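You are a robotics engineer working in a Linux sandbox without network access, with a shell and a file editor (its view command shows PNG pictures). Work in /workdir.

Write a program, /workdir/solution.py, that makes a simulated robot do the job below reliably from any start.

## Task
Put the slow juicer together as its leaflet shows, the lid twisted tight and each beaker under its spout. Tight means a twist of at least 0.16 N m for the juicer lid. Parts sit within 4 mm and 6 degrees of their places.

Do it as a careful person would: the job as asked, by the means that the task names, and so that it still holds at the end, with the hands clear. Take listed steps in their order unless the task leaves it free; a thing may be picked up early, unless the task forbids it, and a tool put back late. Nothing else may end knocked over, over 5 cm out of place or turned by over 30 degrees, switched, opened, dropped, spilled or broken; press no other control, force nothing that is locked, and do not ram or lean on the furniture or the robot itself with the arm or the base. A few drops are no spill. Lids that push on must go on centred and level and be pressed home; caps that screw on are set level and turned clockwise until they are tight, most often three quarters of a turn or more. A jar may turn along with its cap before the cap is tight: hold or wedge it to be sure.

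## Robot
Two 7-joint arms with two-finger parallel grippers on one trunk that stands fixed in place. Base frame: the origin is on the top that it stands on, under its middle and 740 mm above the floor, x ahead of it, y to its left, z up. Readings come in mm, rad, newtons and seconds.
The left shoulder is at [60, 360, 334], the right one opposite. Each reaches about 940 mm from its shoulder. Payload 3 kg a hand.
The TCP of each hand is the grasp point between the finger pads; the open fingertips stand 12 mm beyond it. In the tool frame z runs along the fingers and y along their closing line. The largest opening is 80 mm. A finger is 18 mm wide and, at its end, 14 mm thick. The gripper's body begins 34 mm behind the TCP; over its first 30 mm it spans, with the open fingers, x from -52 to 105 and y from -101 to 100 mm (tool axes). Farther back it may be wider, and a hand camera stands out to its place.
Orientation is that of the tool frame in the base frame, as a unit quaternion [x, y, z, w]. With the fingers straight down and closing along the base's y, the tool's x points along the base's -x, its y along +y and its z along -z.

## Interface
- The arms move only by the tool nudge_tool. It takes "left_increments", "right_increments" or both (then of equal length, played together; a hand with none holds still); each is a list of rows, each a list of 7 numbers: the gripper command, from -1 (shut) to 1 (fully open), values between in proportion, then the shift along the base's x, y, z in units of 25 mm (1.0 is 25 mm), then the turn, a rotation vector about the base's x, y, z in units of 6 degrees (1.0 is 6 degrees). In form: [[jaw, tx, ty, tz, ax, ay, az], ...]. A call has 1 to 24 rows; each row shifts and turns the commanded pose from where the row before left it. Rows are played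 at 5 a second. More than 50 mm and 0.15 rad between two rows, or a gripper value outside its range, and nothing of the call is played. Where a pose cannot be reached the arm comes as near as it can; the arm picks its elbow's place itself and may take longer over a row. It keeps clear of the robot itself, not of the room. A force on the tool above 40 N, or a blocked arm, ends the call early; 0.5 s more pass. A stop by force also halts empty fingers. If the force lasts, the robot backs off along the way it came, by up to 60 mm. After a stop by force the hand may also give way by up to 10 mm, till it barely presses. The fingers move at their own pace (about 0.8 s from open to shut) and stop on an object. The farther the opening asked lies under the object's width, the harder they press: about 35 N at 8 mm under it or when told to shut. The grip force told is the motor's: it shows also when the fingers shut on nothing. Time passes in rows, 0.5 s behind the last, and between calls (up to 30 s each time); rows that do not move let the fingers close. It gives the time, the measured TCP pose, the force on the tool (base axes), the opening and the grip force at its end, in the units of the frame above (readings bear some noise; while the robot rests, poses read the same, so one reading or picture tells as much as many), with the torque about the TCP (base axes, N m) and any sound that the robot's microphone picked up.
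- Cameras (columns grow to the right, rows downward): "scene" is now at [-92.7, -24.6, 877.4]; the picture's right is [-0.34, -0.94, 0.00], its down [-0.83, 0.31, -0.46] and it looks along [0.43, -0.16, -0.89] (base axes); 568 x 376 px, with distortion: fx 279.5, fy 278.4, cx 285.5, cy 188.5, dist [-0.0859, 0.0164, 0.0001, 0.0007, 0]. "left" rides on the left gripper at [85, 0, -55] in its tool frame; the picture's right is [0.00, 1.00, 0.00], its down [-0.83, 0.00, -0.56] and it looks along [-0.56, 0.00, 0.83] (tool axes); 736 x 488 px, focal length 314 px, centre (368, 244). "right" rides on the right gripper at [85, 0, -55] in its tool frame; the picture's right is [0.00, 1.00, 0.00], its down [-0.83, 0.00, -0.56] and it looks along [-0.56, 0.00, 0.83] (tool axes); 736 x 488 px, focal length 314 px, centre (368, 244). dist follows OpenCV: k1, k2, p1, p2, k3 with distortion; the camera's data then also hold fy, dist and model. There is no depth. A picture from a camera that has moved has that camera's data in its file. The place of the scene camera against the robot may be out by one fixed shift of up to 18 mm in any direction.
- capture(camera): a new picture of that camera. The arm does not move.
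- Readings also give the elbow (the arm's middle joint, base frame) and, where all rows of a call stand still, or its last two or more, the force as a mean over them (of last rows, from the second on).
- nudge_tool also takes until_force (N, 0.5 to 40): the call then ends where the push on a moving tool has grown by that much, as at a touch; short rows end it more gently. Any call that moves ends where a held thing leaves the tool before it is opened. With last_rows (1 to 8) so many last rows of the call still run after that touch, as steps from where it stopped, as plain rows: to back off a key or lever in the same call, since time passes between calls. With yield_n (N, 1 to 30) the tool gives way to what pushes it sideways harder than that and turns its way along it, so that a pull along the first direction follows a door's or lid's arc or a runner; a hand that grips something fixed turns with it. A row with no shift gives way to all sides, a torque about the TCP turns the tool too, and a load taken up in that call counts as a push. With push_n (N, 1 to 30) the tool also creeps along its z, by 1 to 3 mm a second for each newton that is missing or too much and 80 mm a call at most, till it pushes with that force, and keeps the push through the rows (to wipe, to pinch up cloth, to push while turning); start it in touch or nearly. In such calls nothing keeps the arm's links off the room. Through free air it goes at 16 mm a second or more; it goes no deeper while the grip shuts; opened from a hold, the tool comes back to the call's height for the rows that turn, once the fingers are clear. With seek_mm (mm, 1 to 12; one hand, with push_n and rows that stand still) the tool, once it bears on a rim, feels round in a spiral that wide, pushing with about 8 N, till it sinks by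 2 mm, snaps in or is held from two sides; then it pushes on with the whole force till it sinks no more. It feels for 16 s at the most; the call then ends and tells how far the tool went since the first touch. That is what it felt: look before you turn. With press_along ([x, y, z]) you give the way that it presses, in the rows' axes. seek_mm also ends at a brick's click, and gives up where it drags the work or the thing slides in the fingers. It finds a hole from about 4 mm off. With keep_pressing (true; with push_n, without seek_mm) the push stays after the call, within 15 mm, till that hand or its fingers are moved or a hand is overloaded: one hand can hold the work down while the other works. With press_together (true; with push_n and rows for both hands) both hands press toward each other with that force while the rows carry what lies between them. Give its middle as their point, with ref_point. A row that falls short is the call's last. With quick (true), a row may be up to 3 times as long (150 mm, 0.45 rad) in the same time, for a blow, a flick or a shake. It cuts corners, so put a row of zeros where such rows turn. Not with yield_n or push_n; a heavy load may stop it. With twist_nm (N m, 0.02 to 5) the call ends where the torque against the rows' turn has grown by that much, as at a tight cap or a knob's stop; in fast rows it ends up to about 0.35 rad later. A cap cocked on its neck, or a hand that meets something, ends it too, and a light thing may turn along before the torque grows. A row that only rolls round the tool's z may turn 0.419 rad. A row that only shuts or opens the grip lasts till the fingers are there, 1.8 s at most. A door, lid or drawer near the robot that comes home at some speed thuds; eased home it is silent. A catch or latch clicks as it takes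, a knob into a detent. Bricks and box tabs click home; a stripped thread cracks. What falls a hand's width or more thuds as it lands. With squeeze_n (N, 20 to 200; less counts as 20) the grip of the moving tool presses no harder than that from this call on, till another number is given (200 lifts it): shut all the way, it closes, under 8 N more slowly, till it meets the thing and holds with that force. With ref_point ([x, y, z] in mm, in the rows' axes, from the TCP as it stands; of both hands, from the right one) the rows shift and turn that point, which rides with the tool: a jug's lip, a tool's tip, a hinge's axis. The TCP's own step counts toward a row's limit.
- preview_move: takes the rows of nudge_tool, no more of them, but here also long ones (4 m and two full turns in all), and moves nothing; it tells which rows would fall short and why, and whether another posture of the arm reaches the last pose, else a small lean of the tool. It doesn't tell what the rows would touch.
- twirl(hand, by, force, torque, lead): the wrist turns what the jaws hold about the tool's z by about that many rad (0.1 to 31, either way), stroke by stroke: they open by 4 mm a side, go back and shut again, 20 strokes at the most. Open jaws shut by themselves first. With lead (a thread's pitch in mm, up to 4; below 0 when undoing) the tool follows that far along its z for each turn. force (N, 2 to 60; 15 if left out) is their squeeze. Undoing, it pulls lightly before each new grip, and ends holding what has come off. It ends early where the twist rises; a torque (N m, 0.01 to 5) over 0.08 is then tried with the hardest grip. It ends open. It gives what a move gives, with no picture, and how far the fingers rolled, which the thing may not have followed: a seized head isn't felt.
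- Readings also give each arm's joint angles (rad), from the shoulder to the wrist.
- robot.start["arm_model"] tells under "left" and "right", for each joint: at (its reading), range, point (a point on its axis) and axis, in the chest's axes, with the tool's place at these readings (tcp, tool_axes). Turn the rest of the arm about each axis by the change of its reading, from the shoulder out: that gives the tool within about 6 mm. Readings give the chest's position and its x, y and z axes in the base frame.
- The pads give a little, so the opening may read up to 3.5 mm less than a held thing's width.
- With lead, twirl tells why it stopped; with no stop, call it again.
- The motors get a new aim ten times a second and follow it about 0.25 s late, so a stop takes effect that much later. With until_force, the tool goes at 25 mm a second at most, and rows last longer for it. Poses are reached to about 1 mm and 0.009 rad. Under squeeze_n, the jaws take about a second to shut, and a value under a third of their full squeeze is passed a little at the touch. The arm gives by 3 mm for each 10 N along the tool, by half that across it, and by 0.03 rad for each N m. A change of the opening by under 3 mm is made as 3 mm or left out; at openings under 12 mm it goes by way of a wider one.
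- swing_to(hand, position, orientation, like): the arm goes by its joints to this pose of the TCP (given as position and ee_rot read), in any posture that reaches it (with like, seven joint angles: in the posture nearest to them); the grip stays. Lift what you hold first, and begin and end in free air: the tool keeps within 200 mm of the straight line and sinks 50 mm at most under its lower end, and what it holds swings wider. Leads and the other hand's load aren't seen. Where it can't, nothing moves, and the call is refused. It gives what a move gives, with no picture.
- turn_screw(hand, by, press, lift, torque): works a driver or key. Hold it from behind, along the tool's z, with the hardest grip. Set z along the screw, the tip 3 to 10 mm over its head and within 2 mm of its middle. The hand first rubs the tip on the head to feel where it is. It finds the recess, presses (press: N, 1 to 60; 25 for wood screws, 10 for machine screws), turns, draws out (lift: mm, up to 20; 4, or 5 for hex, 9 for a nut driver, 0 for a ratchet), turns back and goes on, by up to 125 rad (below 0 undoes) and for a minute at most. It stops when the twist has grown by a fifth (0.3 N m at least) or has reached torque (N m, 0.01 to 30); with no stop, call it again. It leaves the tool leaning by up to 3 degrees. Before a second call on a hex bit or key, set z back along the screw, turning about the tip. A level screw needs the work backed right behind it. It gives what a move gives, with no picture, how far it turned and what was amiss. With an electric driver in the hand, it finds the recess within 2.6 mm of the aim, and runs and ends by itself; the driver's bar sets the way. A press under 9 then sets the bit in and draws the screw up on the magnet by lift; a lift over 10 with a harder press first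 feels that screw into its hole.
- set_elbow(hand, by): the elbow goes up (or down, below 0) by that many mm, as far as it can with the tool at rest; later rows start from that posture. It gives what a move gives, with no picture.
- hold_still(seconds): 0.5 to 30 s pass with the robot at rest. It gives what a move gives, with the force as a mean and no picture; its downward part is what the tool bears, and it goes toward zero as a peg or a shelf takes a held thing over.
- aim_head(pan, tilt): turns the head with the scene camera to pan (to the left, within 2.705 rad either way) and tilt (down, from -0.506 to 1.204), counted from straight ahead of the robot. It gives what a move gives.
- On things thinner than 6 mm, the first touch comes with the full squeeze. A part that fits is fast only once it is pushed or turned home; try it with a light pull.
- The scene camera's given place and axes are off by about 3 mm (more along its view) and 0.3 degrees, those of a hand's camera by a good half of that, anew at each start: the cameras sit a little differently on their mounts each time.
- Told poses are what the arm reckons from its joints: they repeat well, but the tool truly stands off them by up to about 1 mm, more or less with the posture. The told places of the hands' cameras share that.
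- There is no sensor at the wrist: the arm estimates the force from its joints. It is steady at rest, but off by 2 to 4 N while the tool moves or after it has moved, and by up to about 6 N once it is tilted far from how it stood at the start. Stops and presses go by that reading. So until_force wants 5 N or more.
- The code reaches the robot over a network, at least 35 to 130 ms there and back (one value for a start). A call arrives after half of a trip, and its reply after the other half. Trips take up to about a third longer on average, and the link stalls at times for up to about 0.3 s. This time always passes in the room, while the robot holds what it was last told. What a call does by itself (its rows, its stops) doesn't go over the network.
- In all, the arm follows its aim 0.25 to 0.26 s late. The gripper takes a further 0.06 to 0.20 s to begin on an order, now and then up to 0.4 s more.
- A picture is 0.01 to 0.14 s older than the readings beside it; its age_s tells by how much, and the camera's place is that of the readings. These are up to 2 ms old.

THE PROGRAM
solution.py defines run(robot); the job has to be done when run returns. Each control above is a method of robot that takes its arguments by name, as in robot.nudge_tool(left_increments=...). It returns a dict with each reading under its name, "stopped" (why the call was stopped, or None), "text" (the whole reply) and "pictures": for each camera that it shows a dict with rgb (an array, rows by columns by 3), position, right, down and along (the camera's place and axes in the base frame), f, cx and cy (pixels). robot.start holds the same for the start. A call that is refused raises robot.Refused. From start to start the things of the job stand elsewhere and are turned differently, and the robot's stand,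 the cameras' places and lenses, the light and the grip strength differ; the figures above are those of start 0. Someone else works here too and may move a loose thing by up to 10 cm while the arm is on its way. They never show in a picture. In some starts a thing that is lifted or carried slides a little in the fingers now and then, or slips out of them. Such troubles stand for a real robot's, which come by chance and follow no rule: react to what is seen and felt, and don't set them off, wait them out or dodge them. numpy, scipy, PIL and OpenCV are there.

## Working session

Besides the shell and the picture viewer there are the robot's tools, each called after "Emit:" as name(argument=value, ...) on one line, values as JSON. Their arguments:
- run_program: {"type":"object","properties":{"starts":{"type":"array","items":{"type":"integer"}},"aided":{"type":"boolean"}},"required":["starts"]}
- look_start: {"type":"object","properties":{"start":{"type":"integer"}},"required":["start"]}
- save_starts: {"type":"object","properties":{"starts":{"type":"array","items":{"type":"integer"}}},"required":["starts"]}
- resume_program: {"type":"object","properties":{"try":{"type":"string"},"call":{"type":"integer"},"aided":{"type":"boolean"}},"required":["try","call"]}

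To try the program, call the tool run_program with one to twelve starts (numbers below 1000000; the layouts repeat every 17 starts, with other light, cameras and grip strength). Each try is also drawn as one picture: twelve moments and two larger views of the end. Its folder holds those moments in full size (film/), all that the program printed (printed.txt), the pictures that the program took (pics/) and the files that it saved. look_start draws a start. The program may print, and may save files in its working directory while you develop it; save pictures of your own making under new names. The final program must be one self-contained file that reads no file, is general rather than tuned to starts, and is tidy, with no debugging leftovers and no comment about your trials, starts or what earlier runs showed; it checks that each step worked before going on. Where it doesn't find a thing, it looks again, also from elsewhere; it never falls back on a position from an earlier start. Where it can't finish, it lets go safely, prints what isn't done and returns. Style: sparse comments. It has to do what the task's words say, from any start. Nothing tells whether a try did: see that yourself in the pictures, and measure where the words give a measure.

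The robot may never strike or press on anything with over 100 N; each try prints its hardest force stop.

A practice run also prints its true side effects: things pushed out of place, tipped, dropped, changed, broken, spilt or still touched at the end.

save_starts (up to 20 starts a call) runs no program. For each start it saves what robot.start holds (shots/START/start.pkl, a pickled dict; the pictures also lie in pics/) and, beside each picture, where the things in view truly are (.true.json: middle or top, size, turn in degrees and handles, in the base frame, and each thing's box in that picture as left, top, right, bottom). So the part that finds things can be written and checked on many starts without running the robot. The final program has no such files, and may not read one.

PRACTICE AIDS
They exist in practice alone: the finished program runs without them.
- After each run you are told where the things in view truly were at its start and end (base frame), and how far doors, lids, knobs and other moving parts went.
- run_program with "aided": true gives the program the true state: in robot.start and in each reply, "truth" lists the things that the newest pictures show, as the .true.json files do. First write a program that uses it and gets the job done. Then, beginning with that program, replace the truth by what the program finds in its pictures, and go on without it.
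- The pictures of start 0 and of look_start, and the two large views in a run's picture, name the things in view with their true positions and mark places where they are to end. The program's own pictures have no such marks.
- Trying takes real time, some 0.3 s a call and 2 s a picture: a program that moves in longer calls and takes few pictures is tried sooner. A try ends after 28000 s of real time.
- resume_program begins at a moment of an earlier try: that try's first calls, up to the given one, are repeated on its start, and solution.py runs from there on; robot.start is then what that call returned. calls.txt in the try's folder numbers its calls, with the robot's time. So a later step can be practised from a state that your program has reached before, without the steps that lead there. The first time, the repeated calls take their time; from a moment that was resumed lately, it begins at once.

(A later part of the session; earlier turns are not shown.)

```bash
cd /workdir; cat src/i_job.py
```

```text
# ---------------------------------------------------------------- the job

TOUCH = 6.0
SQUEEZE = 25.0
# How high over its seat a held part may stay: the squashed seal, the lid till turned, the hopper on the fingertips.
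PROUD = {"seal": 9.0, "lid": 5.5, "hopper": 9.0}
# These are centred by their fit, so setting them anew gains little.
CLOSE_FITTING = ("lid", "hopper")
AUGER_WINDOW = 9.5 * DEG
THREAD_DEPTH, THREAD_TURN = 3.3, np.pi
TIGHT = 0.25


def pressing(force):
    return {"push_n": force, "press_along": [0, 0, -1]}


class Job:
    def __init__(self, robot):
        self.parts = juicer_parts()
        self.base = self.parts["base"]
        self.rig = Rig(robot, list(self.parts.values()))
        self.scene = Scene(self.rig, self.parts)
        self.as_picked = None
        self.lid = "off"

    def seat_of(self, part):
        """Where a part belongs, about centred on its host."""
        host = self.parts[part.host]
        off = (self.scene.fitted[host].position - host.seat) * (0.7, 0.7, 0)
        return self.base.pose @ upright(part.seat + off)

    def held_pose(self, part):
        hand, grasp = self.scene.carried[part]
        return self.rig.pose(hand) @ grasp.tool.inverse

    def feels(self, hand, grip):
        """Whether the fingers are on a part."""
        if grip.kind == "soft":
            return self.rig.read(hand, "grasp_force") > 0.6
        return grip.fits(self.rig.read(hand, "opening"))

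    def close(self, hand, grip):
        """Takes hold. Returns whether the fingers meet the part."""
        opening = {"soft": grip.width - 8, "inside": grip.width + 9}.get(grip.kind, 0)
        self.rig.set_jaws(hand, opening, SQUEEZE if grip.kind == "across" else 200)
        debug("closed", grip.kind, grip.width, self.rig.read(hand, "opening"), self.rig.read(hand, "grasp_force"))
        return self.feels(hand, grip)

    def miss(self, part, why):
        """Makes a part's supposed place count for less when it is looked for again."""
        self.scene.missed[part].append(part.pose)
        return Lost(why)

    def check_place(self, part, planned, hand):
        """Looks whether a part still stands where its grip was planned, and returns the view."""
        scene = self.scene
        view = scene.look(hand)
        if agreement([view], part, part.pose, others=scene.around(part))[1] > 0.25 and not scene.spot(part, view):
            raise self.miss(part, "it is not where it was seen")
        if apart(part.pose, planned) > 10 or abs(wrap(part.pose.yaw - planned.yaw)) > 12 * DEG:
            raise Trouble("it has been moved")
        return view

    def rise(self, way):
        if self.rig.glide(way.hand, way.bend, step=10):
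            self.rig.glide(way.hand, way.bend, step=10)
        self.rig.glide(way.hand, Pose(way.tool.position + way.offset, way.tool.axes), step=25)

    def approach(self, part, way, opening):
        """Brings a hand over a part, and looks whether it and its neighbours are still in their places."""
        rig, scene = self.rig, self.scene
        rig.park(other_hand(way.hand))
        rig.set_jaws(way.hand, opening)
        if not rig.enter(way):
            raise Trouble("the arm found no way to it")
        neighbours = [(other.name, other.pose) for other in scene.around(part)]
        scene.review(self.check_place(part, part.pose, way.hand), [part])
        if any(apart(self.parts[name].pose, pose) > 10 for name, pose in neighbours):
            raise Trouble("something near it has been moved")

    def grip(self, part, plan):
        rig, scene, way, grasp = self.rig, self.scene, plan.take, plan.grasp
        hand, planned = way.hand, part.pose
        self.approach(part, way, grasp.grip.opening())
        try:
            for last in (False, True):
                for _ in range(2):
                    way.tool = part.pose @ grasp.tool
                    goal = way.tool if last else way.bend
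                    if not rig.glide(hand, goal, step=8, until_force=TOUCH) or apart(rig.pose(hand), goal) < 2:
                        break
                    debug("stopped on the way down", rig.pose(hand).position - way.tool.position)
                    self.check_place(part, planned, hand)
                if apart(rig.pose(hand), goal) > 3:
                    raise Lost("the hand was stopped on its way down")
                if not last:
                    self.check_place(part, planned, hand)
            if not scene.stands(part, scene.look(hand)):
                self.check_place(part, planned, hand)
            if not self.close(hand, grasp.grip):
                rig.set_jaws(hand, grasp.grip.opening())
                raise self.miss(part, "the fingers did not get hold of it")
        except Trouble:
            rig.failed.append((hand, way.tool))
            if rig.pose(hand).position[2] < way.bend.position[2] + 5:
                self.rise(way)
            raise
        self.as_picked = grasp
        scene.carried[part] = hand, Grasp(grasp.grip, part.pose.inverse @ rig.pose(hand))
        rig.load[hand] = placed_spheres(rig.pose(hand).inverse @ part.pose, part_spheres(part))
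        part.pose = None

    def check_hold(self, part):
        """Looks at a carried part, and returns the view."""
        hand, grasp = self.scene.carried[part]
        view = self.scene.look(hand)
        if not self.feels(hand, grasp.grip):
            debug("SLIP", part.name, self.rig.read(hand, "opening"), self.rig.read(hand, "grasp_force"), self.held_pose(part).position, truly(part))
            self.put_out_of_hand(part, upright(at_height(self.held_pose(part).position, 0)))
            raise Lost("it slipped out of the fingers")
        self.scene.see_hold(part, view)
        return view

    def put_out_of_hand(self, part, pose):
        hand, _ = self.scene.carried.pop(part)
        self.rig.load[hand] = NOTHING
        part.pose = pose

    def regard_as(self, part, shape):
        """Takes a carried part for another of its shapes, so that it is put down that way."""
        hand, grasp = self.scene.carried[part]
        self.scene.carried[part] = hand, turned_into(shape, part, grasp)
        self.as_picked = turned_into(shape, part, self.as_picked)
        part.assume(shape)

    def bring(self, part, pose, **options):
        hand, grasp = self.scene.carried[part]
        return self.rig.glide(hand, pose @ grasp.tool, **options)

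    def centre(self, part, pose):
        """Takes out what is left of the tool's level error."""
        hand, _ = self.scene.carried[part]
        for _ in range(2):
            error = (pose.position - self.held_pose(part).position) * (1, 1, 0)
            if 0.25 < norm(error) < 4:
                self.rig.glide(hand, Pose(error) @ self.rig.aim[hand], until_force=TOUCH)

    def lower(self, part, pose):
        """Lowers a part till it bears. Returns how far it then stands above the pose."""
        hand, _ = self.scene.carried[part]
        self.rig.lift(hand, pose.position[2] - 3 - self.held_pose(part).position[2], step=4, until_force=TOUCH)
        debug("lowered", part.name, self.held_pose(part).position - pose.position, self.rig.read(hand, "force"))
        return self.held_pose(part).position[2] - pose.position[2]

    def let_go(self, part, rise):
        hand, grasp = self.scene.carried[part]
        pose = self.held_pose(part)
        self.rig.lift(hand, 0.7)
        released = grasp.grip.opening(releasing=True)
        # A ring held from inside jumps if the fingers leave it at once.
        steps = 6 if grasp.grip.kind == "inside" and released else 1
        for opening in np.linspace(self.rig.jaw[hand], released, steps + 1)[1:]:
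            self.rig.set_jaws(hand, opening)
        self.put_out_of_hand(part, upright(pose.position, pose.yaw * bool(part.period)))
        self.rig.lift(hand, rise, step=15)

    def put_back(self, part, way):
        self.rig.glide(way.hand, way.bend, step=25)
        self.rig.glide(way.hand, way.tool, step=4, until_force=TOUCH)
        self.let_go(part, 0)
        self.rise(way)

    def set_aside(self, part, spots=()):
        """Puts a carried part down on one of the spots, or else on any open one."""
        rig, scene = self.rig, self.scene
        for places in [*spots, *open_spots(rig, part)[:8]]:
            hand, grasp = scene.carried[part]
            ways = ways_to_table(rig, hand, grasp, places) or ways_to_table(rig, hand, self.as_picked, places)
            way = next((way for _, way in ways[:2] if rig.enter(way)), None)
            if not way:
                continue
            scene.review(self.check_hold(part), [])
            if post_gap(places[0].position[None], np.array([part.radius]), rig.posts(rig.parts)) < 8:
                continue
            if not rig.glide(hand, way.tool.raised(25), step=8, until_force=TOUCH):
                rig.glide(hand, way.tool.raised(-3), step=4, until_force=TOUCH)
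            height = rig.pose(hand).position[2] - way.tool.position[2]
            debug("put down", part.name, height)
            if height < 22:
                self.let_go(part, CARRY_HEIGHT - height)
                part.pose = upright(at_height(part.pose.position, 0), part.pose.yaw)
                if part.lying:
                    scene.find(part, part.pose.position)
                return
            rig.lift(hand, CARRY_HEIGHT - height, step=20)
        raise Trouble("there is no place to put it down")

    def hover(self, part):
        """Brings a carried part centred over its seat. Returns its pose in the seat and the height of the way's top."""
        rig, scene = self.rig, self.scene
        hand, _ = scene.carried[part]
        confirmed = False
        for _ in range(4):
            seat = self.seat_of(part)
            ways = ways_to_seat(rig, part, hand, scene.carried[part][1], seat, list(scene.fitted))[:3]
            pose, way = next((pair for pair in ways if rig.enter(pair[1])), (None, None))
            if not way:
                raise Trouble("the arm found no way to its seat")
            turn, top = seat.inverse @ pose, way.offset[2]
            tops = [post[3] for post in rig.posts(scene.fitted)
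                    if norm(post[:2] - seat.position[:2]) < post[2] + part.posts[0][2]]
            for height in (top, min(max(tops) - seat.position[2] + 14, top)):
                if height < top - 1:
                    self.bring(part, pose.raised(height), step=8, until_force=TOUCH)
                if not (scene.base_stays(self.check_hold(part)) or confirmed):
                    break
                pose = self.seat_of(part) @ turn
            else:
                self.bring(part, pose.raised(height), step=4, until_force=TOUCH)
                self.centre(part, pose)
                return pose, top
            rig.lift(hand, seat.position[2] + top - self.held_pose(part).position[2], step=20)
            confirmed = scene.follow_base(hand)
        raise Trouble("the base does not stay where it is seen")

    def insert(self, part, pose):
        """Lowers a part into its seat, feeling round the aim if it bears too early. Returns whether it is down."""
        hand, grasp = self.scene.carried[part]
        changes = [upright((0, 0, 0), angle * DEG) for angle in (2.5, -2.5) if part.name == "bowl"]
        if grasp.grip.kind != "soft":
            changes += [upright(1.5 * rot(2, angle * DEG)[0]) for angle in (0, 180, 90, 270)]
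        for change in changes:
            if self.lower(part, pose) < PROUD.get(part.name, 2.5):
                return True
            self.rig.lift(hand, 4)
            aim = (pose @ change).raised(self.held_pose(part).position[2] - pose.position[2])
            self.bring(part, aim, until_force=TOUCH)
            self.centre(part, aim)
        return self.lower(part, pose) < PROUD.get(part.name, 2.5)

    def mesh_auger(self, part, pose):
        """Tries turns till the auger drops over the shaft, then centres it in its play. Returns whether it is down."""
        hand, _ = self.scene.carried[part]

        def drops(angle):
            turned = pose @ upright((0, 0, 0), -angle)
            self.rig.lift(hand, pose.position[2] + 18 - self.held_pose(part).position[2], step=8)
            self.bring(part, turned.raised(18))
            self.centre(part, turned)
            return self.lower(part, turned) < 4

        self.bring(part, pose.raised(18), step=8, until_force=TOUCH)
        angles = np.array([10, 25, 40, 55, 70]) * DEG
        results = [drops(angles[0])]
        for angle in angles[1:]:
            results.append(drops(angle))
            if results[-1] != results[0]:
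                break
        else:
            return results[0]
        low, high = angle - 15 * DEG, angle
        for _ in range(2):
            middle = (low + high) / 2
            low, high = (middle, high) if drops(middle) == results[0] else (low, middle)
        return drops((low + high) / 2 + (-AUGER_WINDOW if results[0] else AUGER_WINDOW))

    def roll(self, hand, angle, **options):
        tool = self.rig.aim[hand]
        self.rig.glide(hand, Pose(tool.position, rot(2, angle) @ tool.axes), **options)

    def tighten(self, part):
        """Turns the lid clockwise under a light push till its twist has risen; one that stays high is turned back."""
        rig = self.rig
        hand, grasp = self.scene.carried[part]
        down = max(self.seat_of(part).position[2], self.held_pose(part).position[2] - THREAD_DEPTH)
        turned, rolled, firm = 0.0, 0.0, False
        free, twists = [rig.read(hand, "torque")[2]], []
        self.lid = "on the thread"
        while not firm and turned < 3 * THREAD_TURN:
            step = (20 if turned < 0.75 * THREAD_TURN else 8) * DEG
            posts = rig.posts(other for other in rig.parts if other not in self.scene.fitted)
            if roll_room(rig, hand, rig.joints(hand)[None], posts)[0] < step:
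                rig.lift(hand, 1)
                rig.set_jaws(hand, grasp.grip.opening(releasing=True))
                self.roll(hand, min(rolled, 2.0), turn_step=0.3)
                rig.lift(hand, -1)
                rolled = max(rolled - 2.0, 0)
                if not self.close(hand, grasp.grip):
                    return
            self.roll(hand, -step, turn_step=0.07, **pressing(5))
            turned, rolled = turned + step, rolled + step
            twists.append(rig.read(hand, "torque")[2])
            height = self.held_pose(part).position[2] - down
            if height > 1:
                free.append(twists[-1])
            firm = turned > 1.08 * THREAD_TURN and np.mean(twists[-3:]) - np.median(free) > TIGHT
            debug("twist", turned / DEG, twists[-1], height, rig.read(hand, "force"), rig.pose(hand).position)
        if firm and height < 1.5:
            self.lid = "tight"
        else:
            self.roll(hand, rolled, turn_step=0.1, **pressing(2))
            self.lid = "off"

    def seat(self, part):
        """Brings a carried part into its seat. Returns how far the hand has to rise from there."""
        hand, _ = self.scene.carried[part]
        for _ in range(3):
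            pose, top = self.hover(part)
            if self.mesh_auger(part, pose) if part.name == "auger" else self.insert(part, pose):
                return top
            self.rig.lift(hand, pose.position[2] + top - self.held_pose(part).position[2], step=10)
        raise Trouble("it does not go into its seat")

    def judge(self, part, view, tolerance, least=0.33):
        """Measures a part on the juicer and counts it as fitted if it sits right. Returns whether it shows there."""
        seat = self.seat_of(part)
        seen = self.scene.see_on_juicer(part, seat, view, least)
        if seen:
            part.pose, place = levelled(part, seen), self.base.pose.inverse @ seen
            turn = wrap(place.yaw, part.period) if part.period else 0
            debug("PLACE", part.name, place.position - part.seat, place.lean / DEG, turn / DEG, self.lid, truly(part))
            off = min(apart(seen, seat), norm(place.position - part.seat))
            sits = off < tolerance and max(place.lean, abs(turn)) < 1.4 * tolerance * DEG
            if sits and (part.name != "lid" or self.lid == "tight"):
                self.scene.fitted[part] = place
        return seen is not None

    def finish(self, part, rise, tolerance):
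        """Tightens the lid, lets go of a seated part and checks it."""
        hand, _ = self.scene.carried[part]
        if part.name == "lid" and self.lid != "tight":
            self.tighten(part)
        tool = self.rig.pose(hand)
        self.let_go(part, min(rise, 70))
        view = self.scene.look(hand)
        self.rig.lift(hand, max(rise - 70, 0))
        if not self.scene.base_stays(view):
            self.scene.follow_base(hand)
        if not self.judge(part, view, tolerance):
            raise Lost("it is not seen in its seat")
        if part not in self.scene.fitted:
            self.rig.failed.append((hand, tool))
            raise Trouble("it does not sit right")

    def recover(self, part, tolerance):
        """Looks for a part in its seat, if it was last known near there, and else on the table."""
        seat = self.seat_of(part)
        if not part.lying and norm((part.pose.position - seat.position)[:2]) < 80:
            for view in islice(self.scene.looks_round(seat.point(part.height * UP), 230), 2):
                if self.judge(part, view, tolerance, least=0.44):
                    return
        self.scene.find(part, part.pose.position)

    def stroke(self, way, start, end):
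        """Draws the fingertips over a part's back between two distances along a way. Returns whether they held."""
        rig, hand = self.rig, way.hand

        def at(distance, height):
            return Pose(way.bend.position - distance * way.stretch / norm(way.stretch), way.tool.axes).raised(height)

        rig.glide(hand, at(start, 22), step=8, until_force=TOUCH)
        rig.glide(hand, at(start, -20), step=2, until_force=TOUCH)
        for distance in np.linspace(start, end, int((end - start) / 13) + 1)[1:]:
            height = rig.pose(hand).position[2] - way.tool.position[2]
            debug("dragged", rig.pose(way.hand).position - way.bend.position, rig.read(way.hand, "force"))
            goal = at(distance, height)
            if abs(height) > 18 or rig.glide(hand, goal, step=4, until_force=2 * TOUCH, **pressing(TOUCH)):
                return False
        rig.lift(hand, 22 - height, step=8)
        return True

    def drag_clear(self, part):
        """Slides or rolls a lying part out of a spot where no grip on it is clear."""
        way = part.on_side and plan_drag(self.rig, part)
        if not way:
            raise self.miss(part, "no grip on it is clear")
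        debug("PLAN drag", part.name, way.hand, way.tool.position, way.stretch, way.cost, np.arcsin(way.tool.axes[2, 0]) / DEG)
        length = norm(way.stretch)
        lengthwise = abs(way.stretch @ part.pose.axes[:, 0]) > length / 2
        self.approach(part, way, 0)
        self.rig.failed.append((way.hand, way.tool))
        # A part that rolls goes half as far as the fingertips.
        rolling = [(done - 7, done + 21) for done in np.arange(0, length - 7, 14)]
        for start, end in [(0, length)] if lengthwise else rolling:
            if not self.stroke(way, start, end):
                break
        self.rig.lift(way.hand, way.tool.position[2] + way.offset[2] - self.rig.pose(way.hand).position[2], step=10)
        self.scene.find(part, way.tool.position)

    def tied_down(self, part):
        """Whether lifting would take the bowl along: a lid on its thread, or a hopper gripped with the lid's neck."""
        if part.name == "hopper":
            return apart(self.held_pose(part), self.seat_of(part)) < 9
        return part.name == "lid" and self.lid != "off"

    def move(self, part, tolerance):
        """Takes a part to its seat, or to a spot from which it can be brought there."""
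        rig, scene = self.rig, self.scene
        if part.lying:
            plan = plan_raising(rig, part, scene.shapes[part])
        else:
            plan = plan_move(rig, part, self.seat_of(part), list(scene.fitted))
        if not plan:
            return self.drag_clear(part)
        debug("PLAN", part.name, plan.take.hand, part.grips.index(plan.grasp.grip), np.arcsin(plan.grasp.tool.axes[2, 0]) / DEG, plan.take.cost, plan.take.offset, plan.places and plan.places[0].position, rig.state["time"])
        self.grip(part, plan)
        if self.tied_down(part):
            return self.finish(part, plan.take.offset[2], tolerance)
        self.rise(plan.take)
        self.check_hold(part)
        if plan.grasp.grip.kind == "knob" and apart(scene.carried[part][1].tool, plan.grasp.tool) > 4.5:
            self.put_back(part, plan.take)
            raise Lost("it slid in the fingers")
        if plan.shape:
            self.regard_as(part, plan.shape)
        if plan.places:
            return self.set_aside(part, [plan.places])
        self.finish(part, self.seat(part), tolerance)

    def back_off(self, subject, trouble):
        print(f"{subject}: {trouble}")
        debug("TROUBLE", subject, trouble)
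        for hand in HANDS:
            self.rig.rise_clear(hand)

    def persist(self, step):
        for _ in range(2):
            try:
                return step()
            except Trouble as trouble:
                self.back_off(step.__name__, trouble)
        return step()

    def install(self, part):
        lost = False
        for attempt in range(24):
            tolerance = 2.8 if attempt < 5 and part.name not in CLOSE_FITTING else 4.0
            try:
                if part in self.scene.carried:
                    self.check_hold(part)
                    self.set_aside(part)
                elif lost:
                    self.recover(part, tolerance)
                else:
                    self.move(part, tolerance)
                lost = False
            except Trouble as trouble:
                self.back_off(part.name, trouble)
                lost = isinstance(trouble, Lost)
            if part in self.scene.fitted:
                return
        raise Failure(f"the {part.name} could not be put in its place")

    def inspect(self):
        """The parts on the outside that no longer show in their seats."""
        scene = self.scene
        doubtful = [self.parts[name] for name in ("pulp", "strainer", "lid", "hopper", "pusher")]
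        for view in islice(scene.looks_round(self.base.pose.point(170 * UP), 330), 4):
            doubtful = [part for part in doubtful if not scene.stands(part, view, blind=False)]
            debug("inspect", [part.name for part in doubtful])
            if not doubtful:
                break
        return doubtful

    def withdraw(self):
        """Puts down whatever is still held, and takes both arms to their rest."""
        for part in list(self.scene.carried):
            with suppress(Trouble):
                self.set_aside(part)
            if part in self.scene.carried:
                self.lower(part, Pose(np.zeros(3)))
                self.let_go(part, CARRY_HEIGHT)
        for hand in HANDS:
            with suppress(Trouble):
                self.rig.rise_clear(hand)
                self.rig.park(hand)

    def run(self):
        doubtful = []
        try:
            self.persist(self.scene.survey)
            for part in list(self.parts.values())[1:]:
                self.install(part)
            doubtful = self.persist(self.inspect)
        except (Trouble, Failure) as trouble:
            print(f"stopped: {trouble}")
        self.withdraw()
        missing = [part.name for part in self.parts.values() if part not in self.scene.fitted or part in doubtful]
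        print("not in place: " + ", ".join(missing) if missing else "the juicer is assembled")


def run(robot):
    Job(robot).run()
```

```bash
cd /workdir; cat dev/final.py | head -40; ls runs/082_start5; grep -rn "passed its limit" runs/082_start5/* --include=*.txt -l; for s in 5 11; do f=$(grep -rl "passed its limit" runs/082_start$s | head -1); echo $f; grep -n -B14 -A6 "passed its limit" $f | cut -c1-500; echo -----; done
```

```text
import sys,re,numpy as np
for run in sys.argv[1:]:
    L=open(f'/workdir/runs/{run}/debug.txt').read().splitlines()
    tw=[l.split() for l in L if l.startswith('twist')]
    out=[]
    for l in L:
        if l.startswith('PLACE'):
            m=re.search(r"array\(\[(.*?)\]",l)
            if m: out.append('%s %.1f'%(l.split()[1][:4],np.linalg.norm([float(x) for x in m[1].split(',')])))
    print(run,' '.join(out),'| twist',' '.join(f'{float(t[1]):.0f}:{t[2]}' for t in tw[2:3]+tw[-3:]))
    for l in L:
        if re.match('TROUBLE|STOP|SLIP|refused|swing|no route|way barred|stopped',l): print('    ',l[:170])
calls.txt
debug.txt
film
film.png
looks.pkl
pics
printed.txt
solution.py
runs/082_start5/debug.txt
runs/082_start5/debug.txt
267-  141 hold sieve err [-0.2 -0.2 -0.5] 0.63 [ 0.4 -0.4  0.3]
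268-  141 stays base err [-0.2  0.1  0. ] yaw 0.55 0.57 0.14 True
269-lowered sieve [ 0.5 -0.  -0. ] [0.3 0.7 2.6]
270-  142 stays base err [-0.3  0.2  0. ] yaw 0.6 0.58 0.09 True
271-  142 seated sieve err [-0.9  0.1  0. ] 0.51
272-PLACE sieve [-0.1 -0.3 -0. ] 0.0 0.0 off ('truly', array([-0., -1.,  0.]), -108.0)
273-TROUBLE sieve it does not sit right
274-PLAN sieve right 0 0.0 0.55 [ 0.  0. 93.] [ 360. -122.    0.] 1181.0
275-  143 seated sieve err [-0.1 -0.4  0. ] 0.56
276-  144 seated sieve err [ 0.1 -0.4  0. ] 0.54
277-  145 stands sieve err [0.1 0.1 0. ] 0.59
278-closed inside 53.5 53.0 0.0
279-  146 hold sieve err [-0.2 -0.5 -0.2] 0.63 [ 0.5 -0.1 -0.7]
280-  147 hold sieve err [-0.4 -0.8  0.1] 0.65 [-0.3 -0.7  0.5]
281:STOP nudge_tool {'until_force': 6.0} [[0.5625, 0.0, 0.0, -0.16, 0.0, 0.0, 0.0]] stopped in row 7 (right hand): the force on the tool passed its limit at 40 N (the readings are from after the stop); the commanded pose is now the measured one 1240.3
282-put down sieve -0.18
283-PLAN sieve left 0 0.0 0.89 [  0.   0. 140.] None 1260.9
284-  148 spot sieve err [-0.7 -0.1 -0. ] 0.73
285-  149 spot sieve err [-0.2 -0.4 -0. ] 0.67
286-  150 stands sieve err [-0.2 -0.4 -0. ] 0.65
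287-closed inside 53.5 53.5 0.1
-----
runs/082_start11/debug.txt
260-closed inside 53.5 52.6 0.1
261-  138 hold sieve err [-0.7 -0.9 -0.4] 0.65 [ 0.5 -0.3 -0.3]
262-  139 hold sieve err [-0.2 -0.9 -0.6] 0.64 [-0.5 -0.2 -0.1]
263-put down sieve -0.09
264-PLAN sieve left 0 0.0 0.69 [  0.   0. 140.] None 1183.1
265-  140 spot sieve err [-0.  -0.8 -0. ] 0.71
266-  141 spot sieve err [ 0.1 -1.  -0. ] 0.66
267-  142 stands sieve err [ 0.1 -1.  -0. ] 0.63
268-closed inside 53.5 52.6 0.1
269-  143 hold sieve err [-0.3 -1.3 -0.2] 0.63 [-0.2 -0.3  0.1]
270-  144 hold sieve err [-0.7 -1.4 -0.5] 0.68 [ 0.2 -0.3 -0.4]
271-  144 stays base err [-0.5 -1.1 -0. ] yaw 0.34 0.55 0.13 True
272-  145 hold sieve err [-0.2 -1.6 -0.7] 0.65 [-0.  -0.1 -0.2]
273-  145 stays base err [-0.5 -1.1 -0. ] yaw 0.37 0.57 0.12 True
274:STOP nudge_tool {'until_force': 6.0} [[0.5625, 0.0, 0.0, -0.15680517676666592, 0.0, 0.0, 0.0]] stopped in row 19 (left hand): the force on the tool passed its limit at 40 N (the readings are from after the stop); the commanded pose is now the measured one 1219.8
275-lowered sieve [ 0.2  0.3 -0.4] [-0.1 -1.1 -0.7]
276-  146 stays base err [-0.5 -1.1 -0. ] yaw 0.39 0.56 0.15 True
277-  146 seated sieve err [-0.6 -1.3 -0. ] 0.61
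278-PLACE sieve [ 0.   0.1 -0. ] 0.0 0.0 off ('truly', array([0., 0., 0.]), -3.0)
279-PLAN auger right 1 30.0 0.53 [  0.   0. 140.] [390.  16.   0.] 1240.6
280-  147 spot auger err [1.1 0.5 0. ] 0.61
-----
```

```bash
cd /workdir; cat src/d_rig.py; cat src/a_head.py
```

```text
# ---------------------------------------------------------------- moving

NOTHING = np.zeros((0, 4))
LAST_STRETCH = 45.0
# Swings stay above every loose part, wherever it may have been moved to.
BLANKET = (300.0, 0.0, 3000.0, 100.0)


class Rig:
    """The robot's controls, with planning round what is known of the room."""

    def __init__(self, robot, parts):
        self.robot, self.parts = robot, parts
        self.state = robot.start
        self.room = Room()
        self.jaw = {hand: 80.0 for hand in HANDS}
        self.load = {hand: NOTHING for hand in HANDS}
        self.aim = {hand: self.pose(hand) for hand in HANDS}
        self.failed = []
        self.random = np.random.default_rng(0)

    def read(self, hand, name):
        return np.array(self.state[f"{hand}_{name}"], float)

    def pose(self, hand):
        return Pose(self.read(hand, "position"), Rotation.from_quat(self.read(hand, "ee_rot")).as_matrix())

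    def joints(self, hand):
        return self.read(hand, "joint angles")

    def call(self, control, **arguments):
        try:
            reply = getattr(self.robot, control)(**arguments)
        except self.robot.Refused as refused:
            raise Refusal(str(refused)) from refused
        if "left_position" in reply:
            self.state = reply
            debug_stop(control, arguments, reply)
        return reply

    def rows(self, hand, start, goal, step, turn_step=0.14):
        shift, turn = goal.position - start.position, vector_of(goal.axes @ start.axes.T)
        count = int(max(1, np.ceil(norm(shift) / step), np.ceil(norm(turn) / turn_step)))
        return [[self.jaw[hand] / 40 - 1, *(shift / count / 25).tolist(), *(turn / count / (6 * DEG)).tolist()]] * count

    def in_reach(self, hand, *goals):
        """Whether the robot can move the tool straight from one pose to the next."""
        rows = [row for a, b in zip((self.aim[hand], *goals), goals) for row in self.rows(hand, a, b, 25)]
        return f"{hand} hand would fall short" not in self.call("preview_move", **{f"{hand}_increments": rows[:24]})

    def glide(self, hand, goal, step=40.0, turn_step=0.14, **options):
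        """Moves the tool in a straight line. Returns why it stopped early, or None."""
        rows = self.rows(hand, self.aim[hand], goal, step, turn_step)
        for done in range(0, len(rows), 24):
            stopped = self.call("nudge_tool", **{f"{hand}_increments": rows[done:done + 24]}, **options)["stopped"]
            if stopped:
                break
        now = self.pose(hand)
        astray = norm(now.position - goal.position) > 6 or norm(vector_of(now.axes @ goal.axes.T)) > 0.05
        self.aim[hand] = now if stopped or astray or "push_n" in options else goal
        return stopped

    def lift(self, hand, by, **options):
        return self.glide(hand, self.aim[hand].raised(by), **options)

    def set_jaws(self, hand, opening, squeeze=200):
        self.jaw[hand] = float(np.clip(opening, 0, 80))
        self.glide(hand, self.aim[hand], squeeze_n=squeeze)
        return float(self.read(hand, "opening"))

    def posts(self, parts):
        return [post for part in parts if part.pose for post in part.standing_posts()]

    def free(self, hand, q):
        """Free distance of postures on a swing."""
        tips = np.vstack([finger_spheres(self.read(hand, "opening")), self.load[hand]])
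        posts = [BLANKET] + [post for post in self.posts(self.parts) if post[3] > BLANKET[3]]
        gap = clearance(self.room, hand, q, self.joints(other_hand(hand)), tips, posts)
        return np.where(joint_room(q) > 0.015, gap, -100.0)

    def passable(self, hand, a, b):
        """Whether a plain swing of the joints from a to b is clear and stays near the straight line."""
        t = np.linspace(0, 1, int(np.abs(b - a).max() / 0.05) + 3)[:, None]
        q = a + t * (b - a)
        origins, axes = frames(hand, q)
        tcp = origins[:, 7]
        if norm(tcp - tcp[0] - t * (tcp[-1] - tcp[0])).max() > 170 or tcp[:, 2].min() < min(tcp[[0, -1], 2]) - 35:
            return False
        if axes[:, 7, 2, 2].max() > max(-0.4, axes[[0, -1], 7, 2, 2].max() + 0.15):
            return False
        gap = self.free(hand, q)
        ramp = 30 * np.abs(b - a).max()
        needed = np.minimum(20, np.minimum(gap[0] - 2 + ramp * t[:, 0], gap[-1] - 2 + ramp * (1 - t[:, 0])))
        return bool((gap >= needed).all())

    def route(self, hand, start, goal):
        """Postures to swing through, found with two growing trees."""
        if self.passable(hand, start, goal):
            return [goal]
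        trees = [[[start]], [[goal]]]
        ceiling = max(tool_pose(hand, q).position[2] for q in (start, goal)) + (30 if len(self.load[hand]) else 1000)
        for attempt in range(900):
            start_or_goal = (start, goal)[attempt % 2]
            between = start + self.random.random() * (goal - start) if attempt % 3 else start_or_goal
            q = between + self.random.random() * 0.7 * (PARKED - between)
            q += self.random.normal(0, 0.1 + attempt / 800, 7)
            if self.free(hand, q[None])[0] < 21 or tool_pose(hand, q).position[2] > ceiling + attempt / 2:
                continue
            joined = []
            for tree in trees:
                near = sorted(tree, key=lambda path: norm(path[-1] - q) + 0.5 * len(path))[:3]
                path = next((path for path in near if self.passable(hand, path[-1], q)), None)
                if path:
                    tree.append(path + [q])
                    joined.append(path)
            if len(joined) == 2:
                return joined[0][1:] + [q] + joined[1][::-1]
        return None

    def swing(self, hand, start, goal, longest=1.4):
        """Swings along one leg of a route, in pieces so short that the robot seeks no way of its own."""
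        tool, middle = tool_pose(hand, goal), (start + goal) / 2
        length = max(np.abs(goal - start).max(), norm(vector_of(tool.axes @ tool_pose(hand, start).axes.T)))
        loaded = len(self.load[hand]) > 0
        if length > min(longest, 0.35 if loaded else 0.5 if min(start[5], goal[5]) < 0.35 else np.inf):
            return self.swing(hand, start, middle, longest) and self.swing(hand, middle, goal, longest)
        # A load goes at a slow pace wherever the elbow has room to stray; the swing then only restores the posture.
        if loaded and self.room.gap(*link_spheres(hand, np.array([start, goal]))).min() > 60:
            stopped = self.glide(hand, tool, step=18, turn_step=0.08)
            if stopped:
                raise Trouble(f"the {hand} arm {stopped}")
        try:
            reply = self.call("swing_to", hand=hand, position=tool.position.tolist(), like=goal.tolist(),
                              orientation=Rotation.from_matrix(tool.axes).as_quat().tolist())
        except Refusal:
            debug("refused", hand, start, goal, tool.position)
            return length > 0.2 and self.swing(hand, start, goal, length * 0.7)
        self.aim[hand] = self.pose(hand) if reply["stopped"] else tool
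        if reply["stopped"]:
            debug("swing stopped", hand, start.tolist(), goal.tolist(), self.joints(hand).tolist())
            raise Trouble(f"a swing of the {hand} arm {reply['stopped']}")
        return posture_gap(hand, self.joints(hand), goal) < 50

    def travel(self, hand, goal):
        """Goes to a posture. Returns whether the arm got there."""
        for _ in range(3):
            route = self.route(hand, self.joints(hand), goal)
            if route is None:
                debug("no route", hand, self.joints(hand), goal)
                return False
            if all(self.swing(hand, self.joints(hand), q) for q in route):
                return True
        return False

    def comfortable(self, hand, tool):
        """The free postures for a tool pose, the most comfortable first."""
        q = postures(hand, tool)
        q = q[joint_room(q) > 0.05]
        if len(q):
            q = q[self.free(hand, q) > 15]
        return q[np.argsort(awkwardness(hand, q) + 0.1 * norm(q - self.joints(hand)))] if len(q) else q

    def reach(self, hand, tool):
        return any(self.travel(hand, q) for q in self.comfortable(hand, tool)[:2])

    def enter(self, way):
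        """Goes to the top of a way down. Returns whether the way can be taken from there."""
        if self.travel(way.hand, way.top) and self.in_reach(way.hand, way.bend, way.tool.raised(-3)):
            return True
        debug("way barred", way.hand, way.tool.position)
        self.failed.append((way.hand, way.tool))
        return False

    def distrust(self, hand, tool):
        """How often a way to about this tool pose has failed."""
        return sum(apart(tried, tool) < 25 and norm(vector_of(tried.axes @ tool.axes.T)) < 0.45
                   for which, tried in self.failed if which == hand)

    def rise_clear(self, hand):
        """Raises a hand straight up, till it and its load are over what stands round them."""
        tool = self.pose(hand)
        bottom = lowest(placed_spheres(tool, np.vstack([(0, 0, 0, 15), self.load[hand]])))
        tops = [top for x, y, radius, top in self.posts(self.parts) if norm(tool.position[:2] - (x, y)) < radius + 110]
        rise = max(tops + [BLANKET[3]]) + 25 - bottom
        if rise > 10:
            self.lift(hand, rise, step=15)

    def park(self, hand):
        """Takes an arm to its rest; where no swing leads there, from higher up and with the tool more upright."""
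        for _ in range(3):
            if posture_gap(hand, self.joints(hand), PARKED) < 50 or self.travel(hand, PARKED):
                return
            tool = self.pose(hand).raised(50)
            righting = turn_of(0.3 * np.cross(UP, tool.axes[:, 2]))
            self.glide(hand, Pose(tool.position, righting @ tool.axes), until_force=10)
        raise Trouble(f"the {hand} arm found no way to its rest")
"""Assembles the slow juicer in the order of its leaflet. Lengths are in mm, angles in rad."""
from contextlib import contextmanager, suppress
from dataclasses import dataclass, field, replace
from itertools import islice, product, takewhile

import cv2
import numpy as np
from scipy import ndimage
from scipy.spatial.transform import Rotation

DEG = np.pi / 180
UP = np.array([0.0, 0.0, 1.0])
HANDS = ("left", "right")


class Trouble(Exception):
    """A step did not work out."""


class Lost(Trouble):
    """A part has to be looked for anew."""


class Refusal(Trouble):
    """The robot did not take a call."""


class Failure(Exception):
    """The job cannot go on."""


def other_hand(hand):
    return HANDS[1 - HANDS.index(hand)]


def rot(axis, angle):
    angle = np.asarray(angle, float)
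    i, j = (axis + 1) % 3, (axis + 2) % 3
    m = np.zeros(angle.shape + (3, 3))
    m[..., axis, axis] = 1
    m[..., i, i] = m[..., j, j] = np.cos(angle)
    m[..., j, i] = np.sin(angle)
    m[..., i, j] = -np.sin(angle)
    return m


def turn_of(vector):
    return Rotation.from_rotvec(vector).as_matrix()


def vector_of(turn):
    return Rotation.from_matrix(turn).as_rotvec()


def wrap(angle, period=2 * np.pi):
    return (angle + period / 2) % period - period / 2


def norm(v):
    return np.linalg.norm(v, axis=-1)


def at_height(xy, z):
    return np.array([xy[0], xy[1], z], float)


def tool_frame(yaw, tilt=0.0):
    """Fingers down, the camera looking toward yaw; a positive tilt raises the camera."""
    return rot(2, yaw) @ np.diag([-1.0, 1.0, -1.0]) @ rot(1, tilt)


@dataclass
class Pose:
    position: np.ndarray
    axes: np.ndarray = field(default_factory=lambda: np.eye(3))

    @property
    def yaw(self):
        return np.arctan2(self.axes[1, 0] - self.axes[0, 1], self.axes[0, 0] + self.axes[1, 1])

    @property
    def lean(self):
        return np.arccos(min(self.axes[2, 2], 1.0))

    @property
    def inverse(self):
        return Pose(-self.position @ self.axes, self.axes.T)

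    def __matmul__(self, other):
        return Pose(self.point(other.position), self.axes @ other.axes)

    def point(self, local):
        return self.position + np.asarray(local, float) @ self.axes.T

    def local(self, point):
        return (point - self.position) @ self.axes

    def raised(self, by):
        return Pose(self.position + by * UP, self.axes)


def upright(position, yaw=0.0):
    return Pose(np.array(position, float), rot(2, yaw))


def apart(a, b):
    return norm(a.position - b.position)
```

```bash
cd /workdir; ./final.sh; grep -n -i -E "truth|truly|debug|open\(|pickle|import " solution.py; cp solution.py /tmp/solution_083.py; rm -rf /tmp/src_083; cp -r src /tmp/src_083; grep -n "#" solution.py | cut -c1-170
```

```text
2174 lines
2:from contextlib import contextmanager, suppress
3:from dataclasses import dataclass, field, replace
4:from itertools import islice, product, takewhile
6:import cv2
7:import numpy as np
8:from scipy import ndimage
9:from scipy.spatial.transform import Rotation
110:# ---------------------------------------------------------------- the parts
111:# A part's frame lies at its foot, on its axis. In the base's frame the juice beaker is at +x, the fork at +y.
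128:    kind: str                   # "across" the part or its wall, "inside" it, "soft" across it, or on a solid "knob"
129:    height: float               # of the TCP
130:    width: float                # the opening that holds it
131:    spare: float                # change of the opening for going round it
132:    tilts: tuple = (0,)         # leans of the hand, in degrees
133:    radius: float = 0.0         # of the wall, for a grip on the wall
134:    release: float = 10.0       # change of the opening for letting go
135:    slack: float = 4.0          # how far the opening may differ from the width
149:    posts: tuple                # upright cylinders (x, y, radius, top) that cover it
150:    patch: tuple                # a ring (colour, radius, height) that shows from above
151:    seat: tuple = (0, 0, 0)     # its place in the base's frame
152:    grips: tuple = ()           # the first is for seating it; the others only fetch it from a tight spot
153:    lines: tuple = ()           # straight edges
154:    host: str = "base"          # the part that centres it
155:    marks: tuple = ()           # (colour, point, point): strips that tell its turn
156:    period: float = 0.0         # turn after which it looks the same; 0 for a round part
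157:    fallen: tuple = ()          # (lean in degrees, height of its foot's middle, grips); without grips it can't rest so
158:    lying: Pose = None          # while it lies: how its own frame sits in the level one that the pose gives
159:    pose: Pose = None           # where it stands, if that is known
320:# ---------------------------------------------------------------- arm model
321:# The left arm is the mirror image of the right one.
333:# Spheres (link, x, y, z, radius) round the links.
353:# Convex pieces of a finger, as corners (distance from its pad, tool z).
472:# Beyond the table's left edge, a bare strip of the blue table next to it leads up to a tray.
537:# ---------------------------------------------------------------- moving
541:# Swings stay above every loose part, wherever it may have been moved to.
662:        # A load goes at a slow pace wherever the elbow has room to stray; the swing then only restores the posture.
730:# ---------------------------------------------------------------- choosing how to take and set down a part
734:# How far the hand must be able to roll clockwise over the seat, and how far it had better.
756:    tool: Pose                  # in the part's frame
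819:    # Close to a shoulder there may be no way straight up.
1003:# ---------------------------------------------------------------- seeing
1006:# Bounds of log(red / green), log(green / blue) and log brightness, taken against the table's wood.
1318:# ---------------------------------------------------------------- finding
1419:# ---------------------------------------------------------------- keeping track of the things
1421:# Places of the right hand's camera, with the hand's turn and lean in degrees; mirrored for the left.
1692:# ---------------------------------------------------------------- the job
1696:# How high over its seat a held part may stay: the squashed seal, the lid till turned, the hopper on the fingertips.
1698:# These are centred by their fit, so setting them anew gains little.
1848:        # A ring held from inside jumps if the fingers leave it at once.
2065:        # A part that rolls goes half as far as the fingertips.
```

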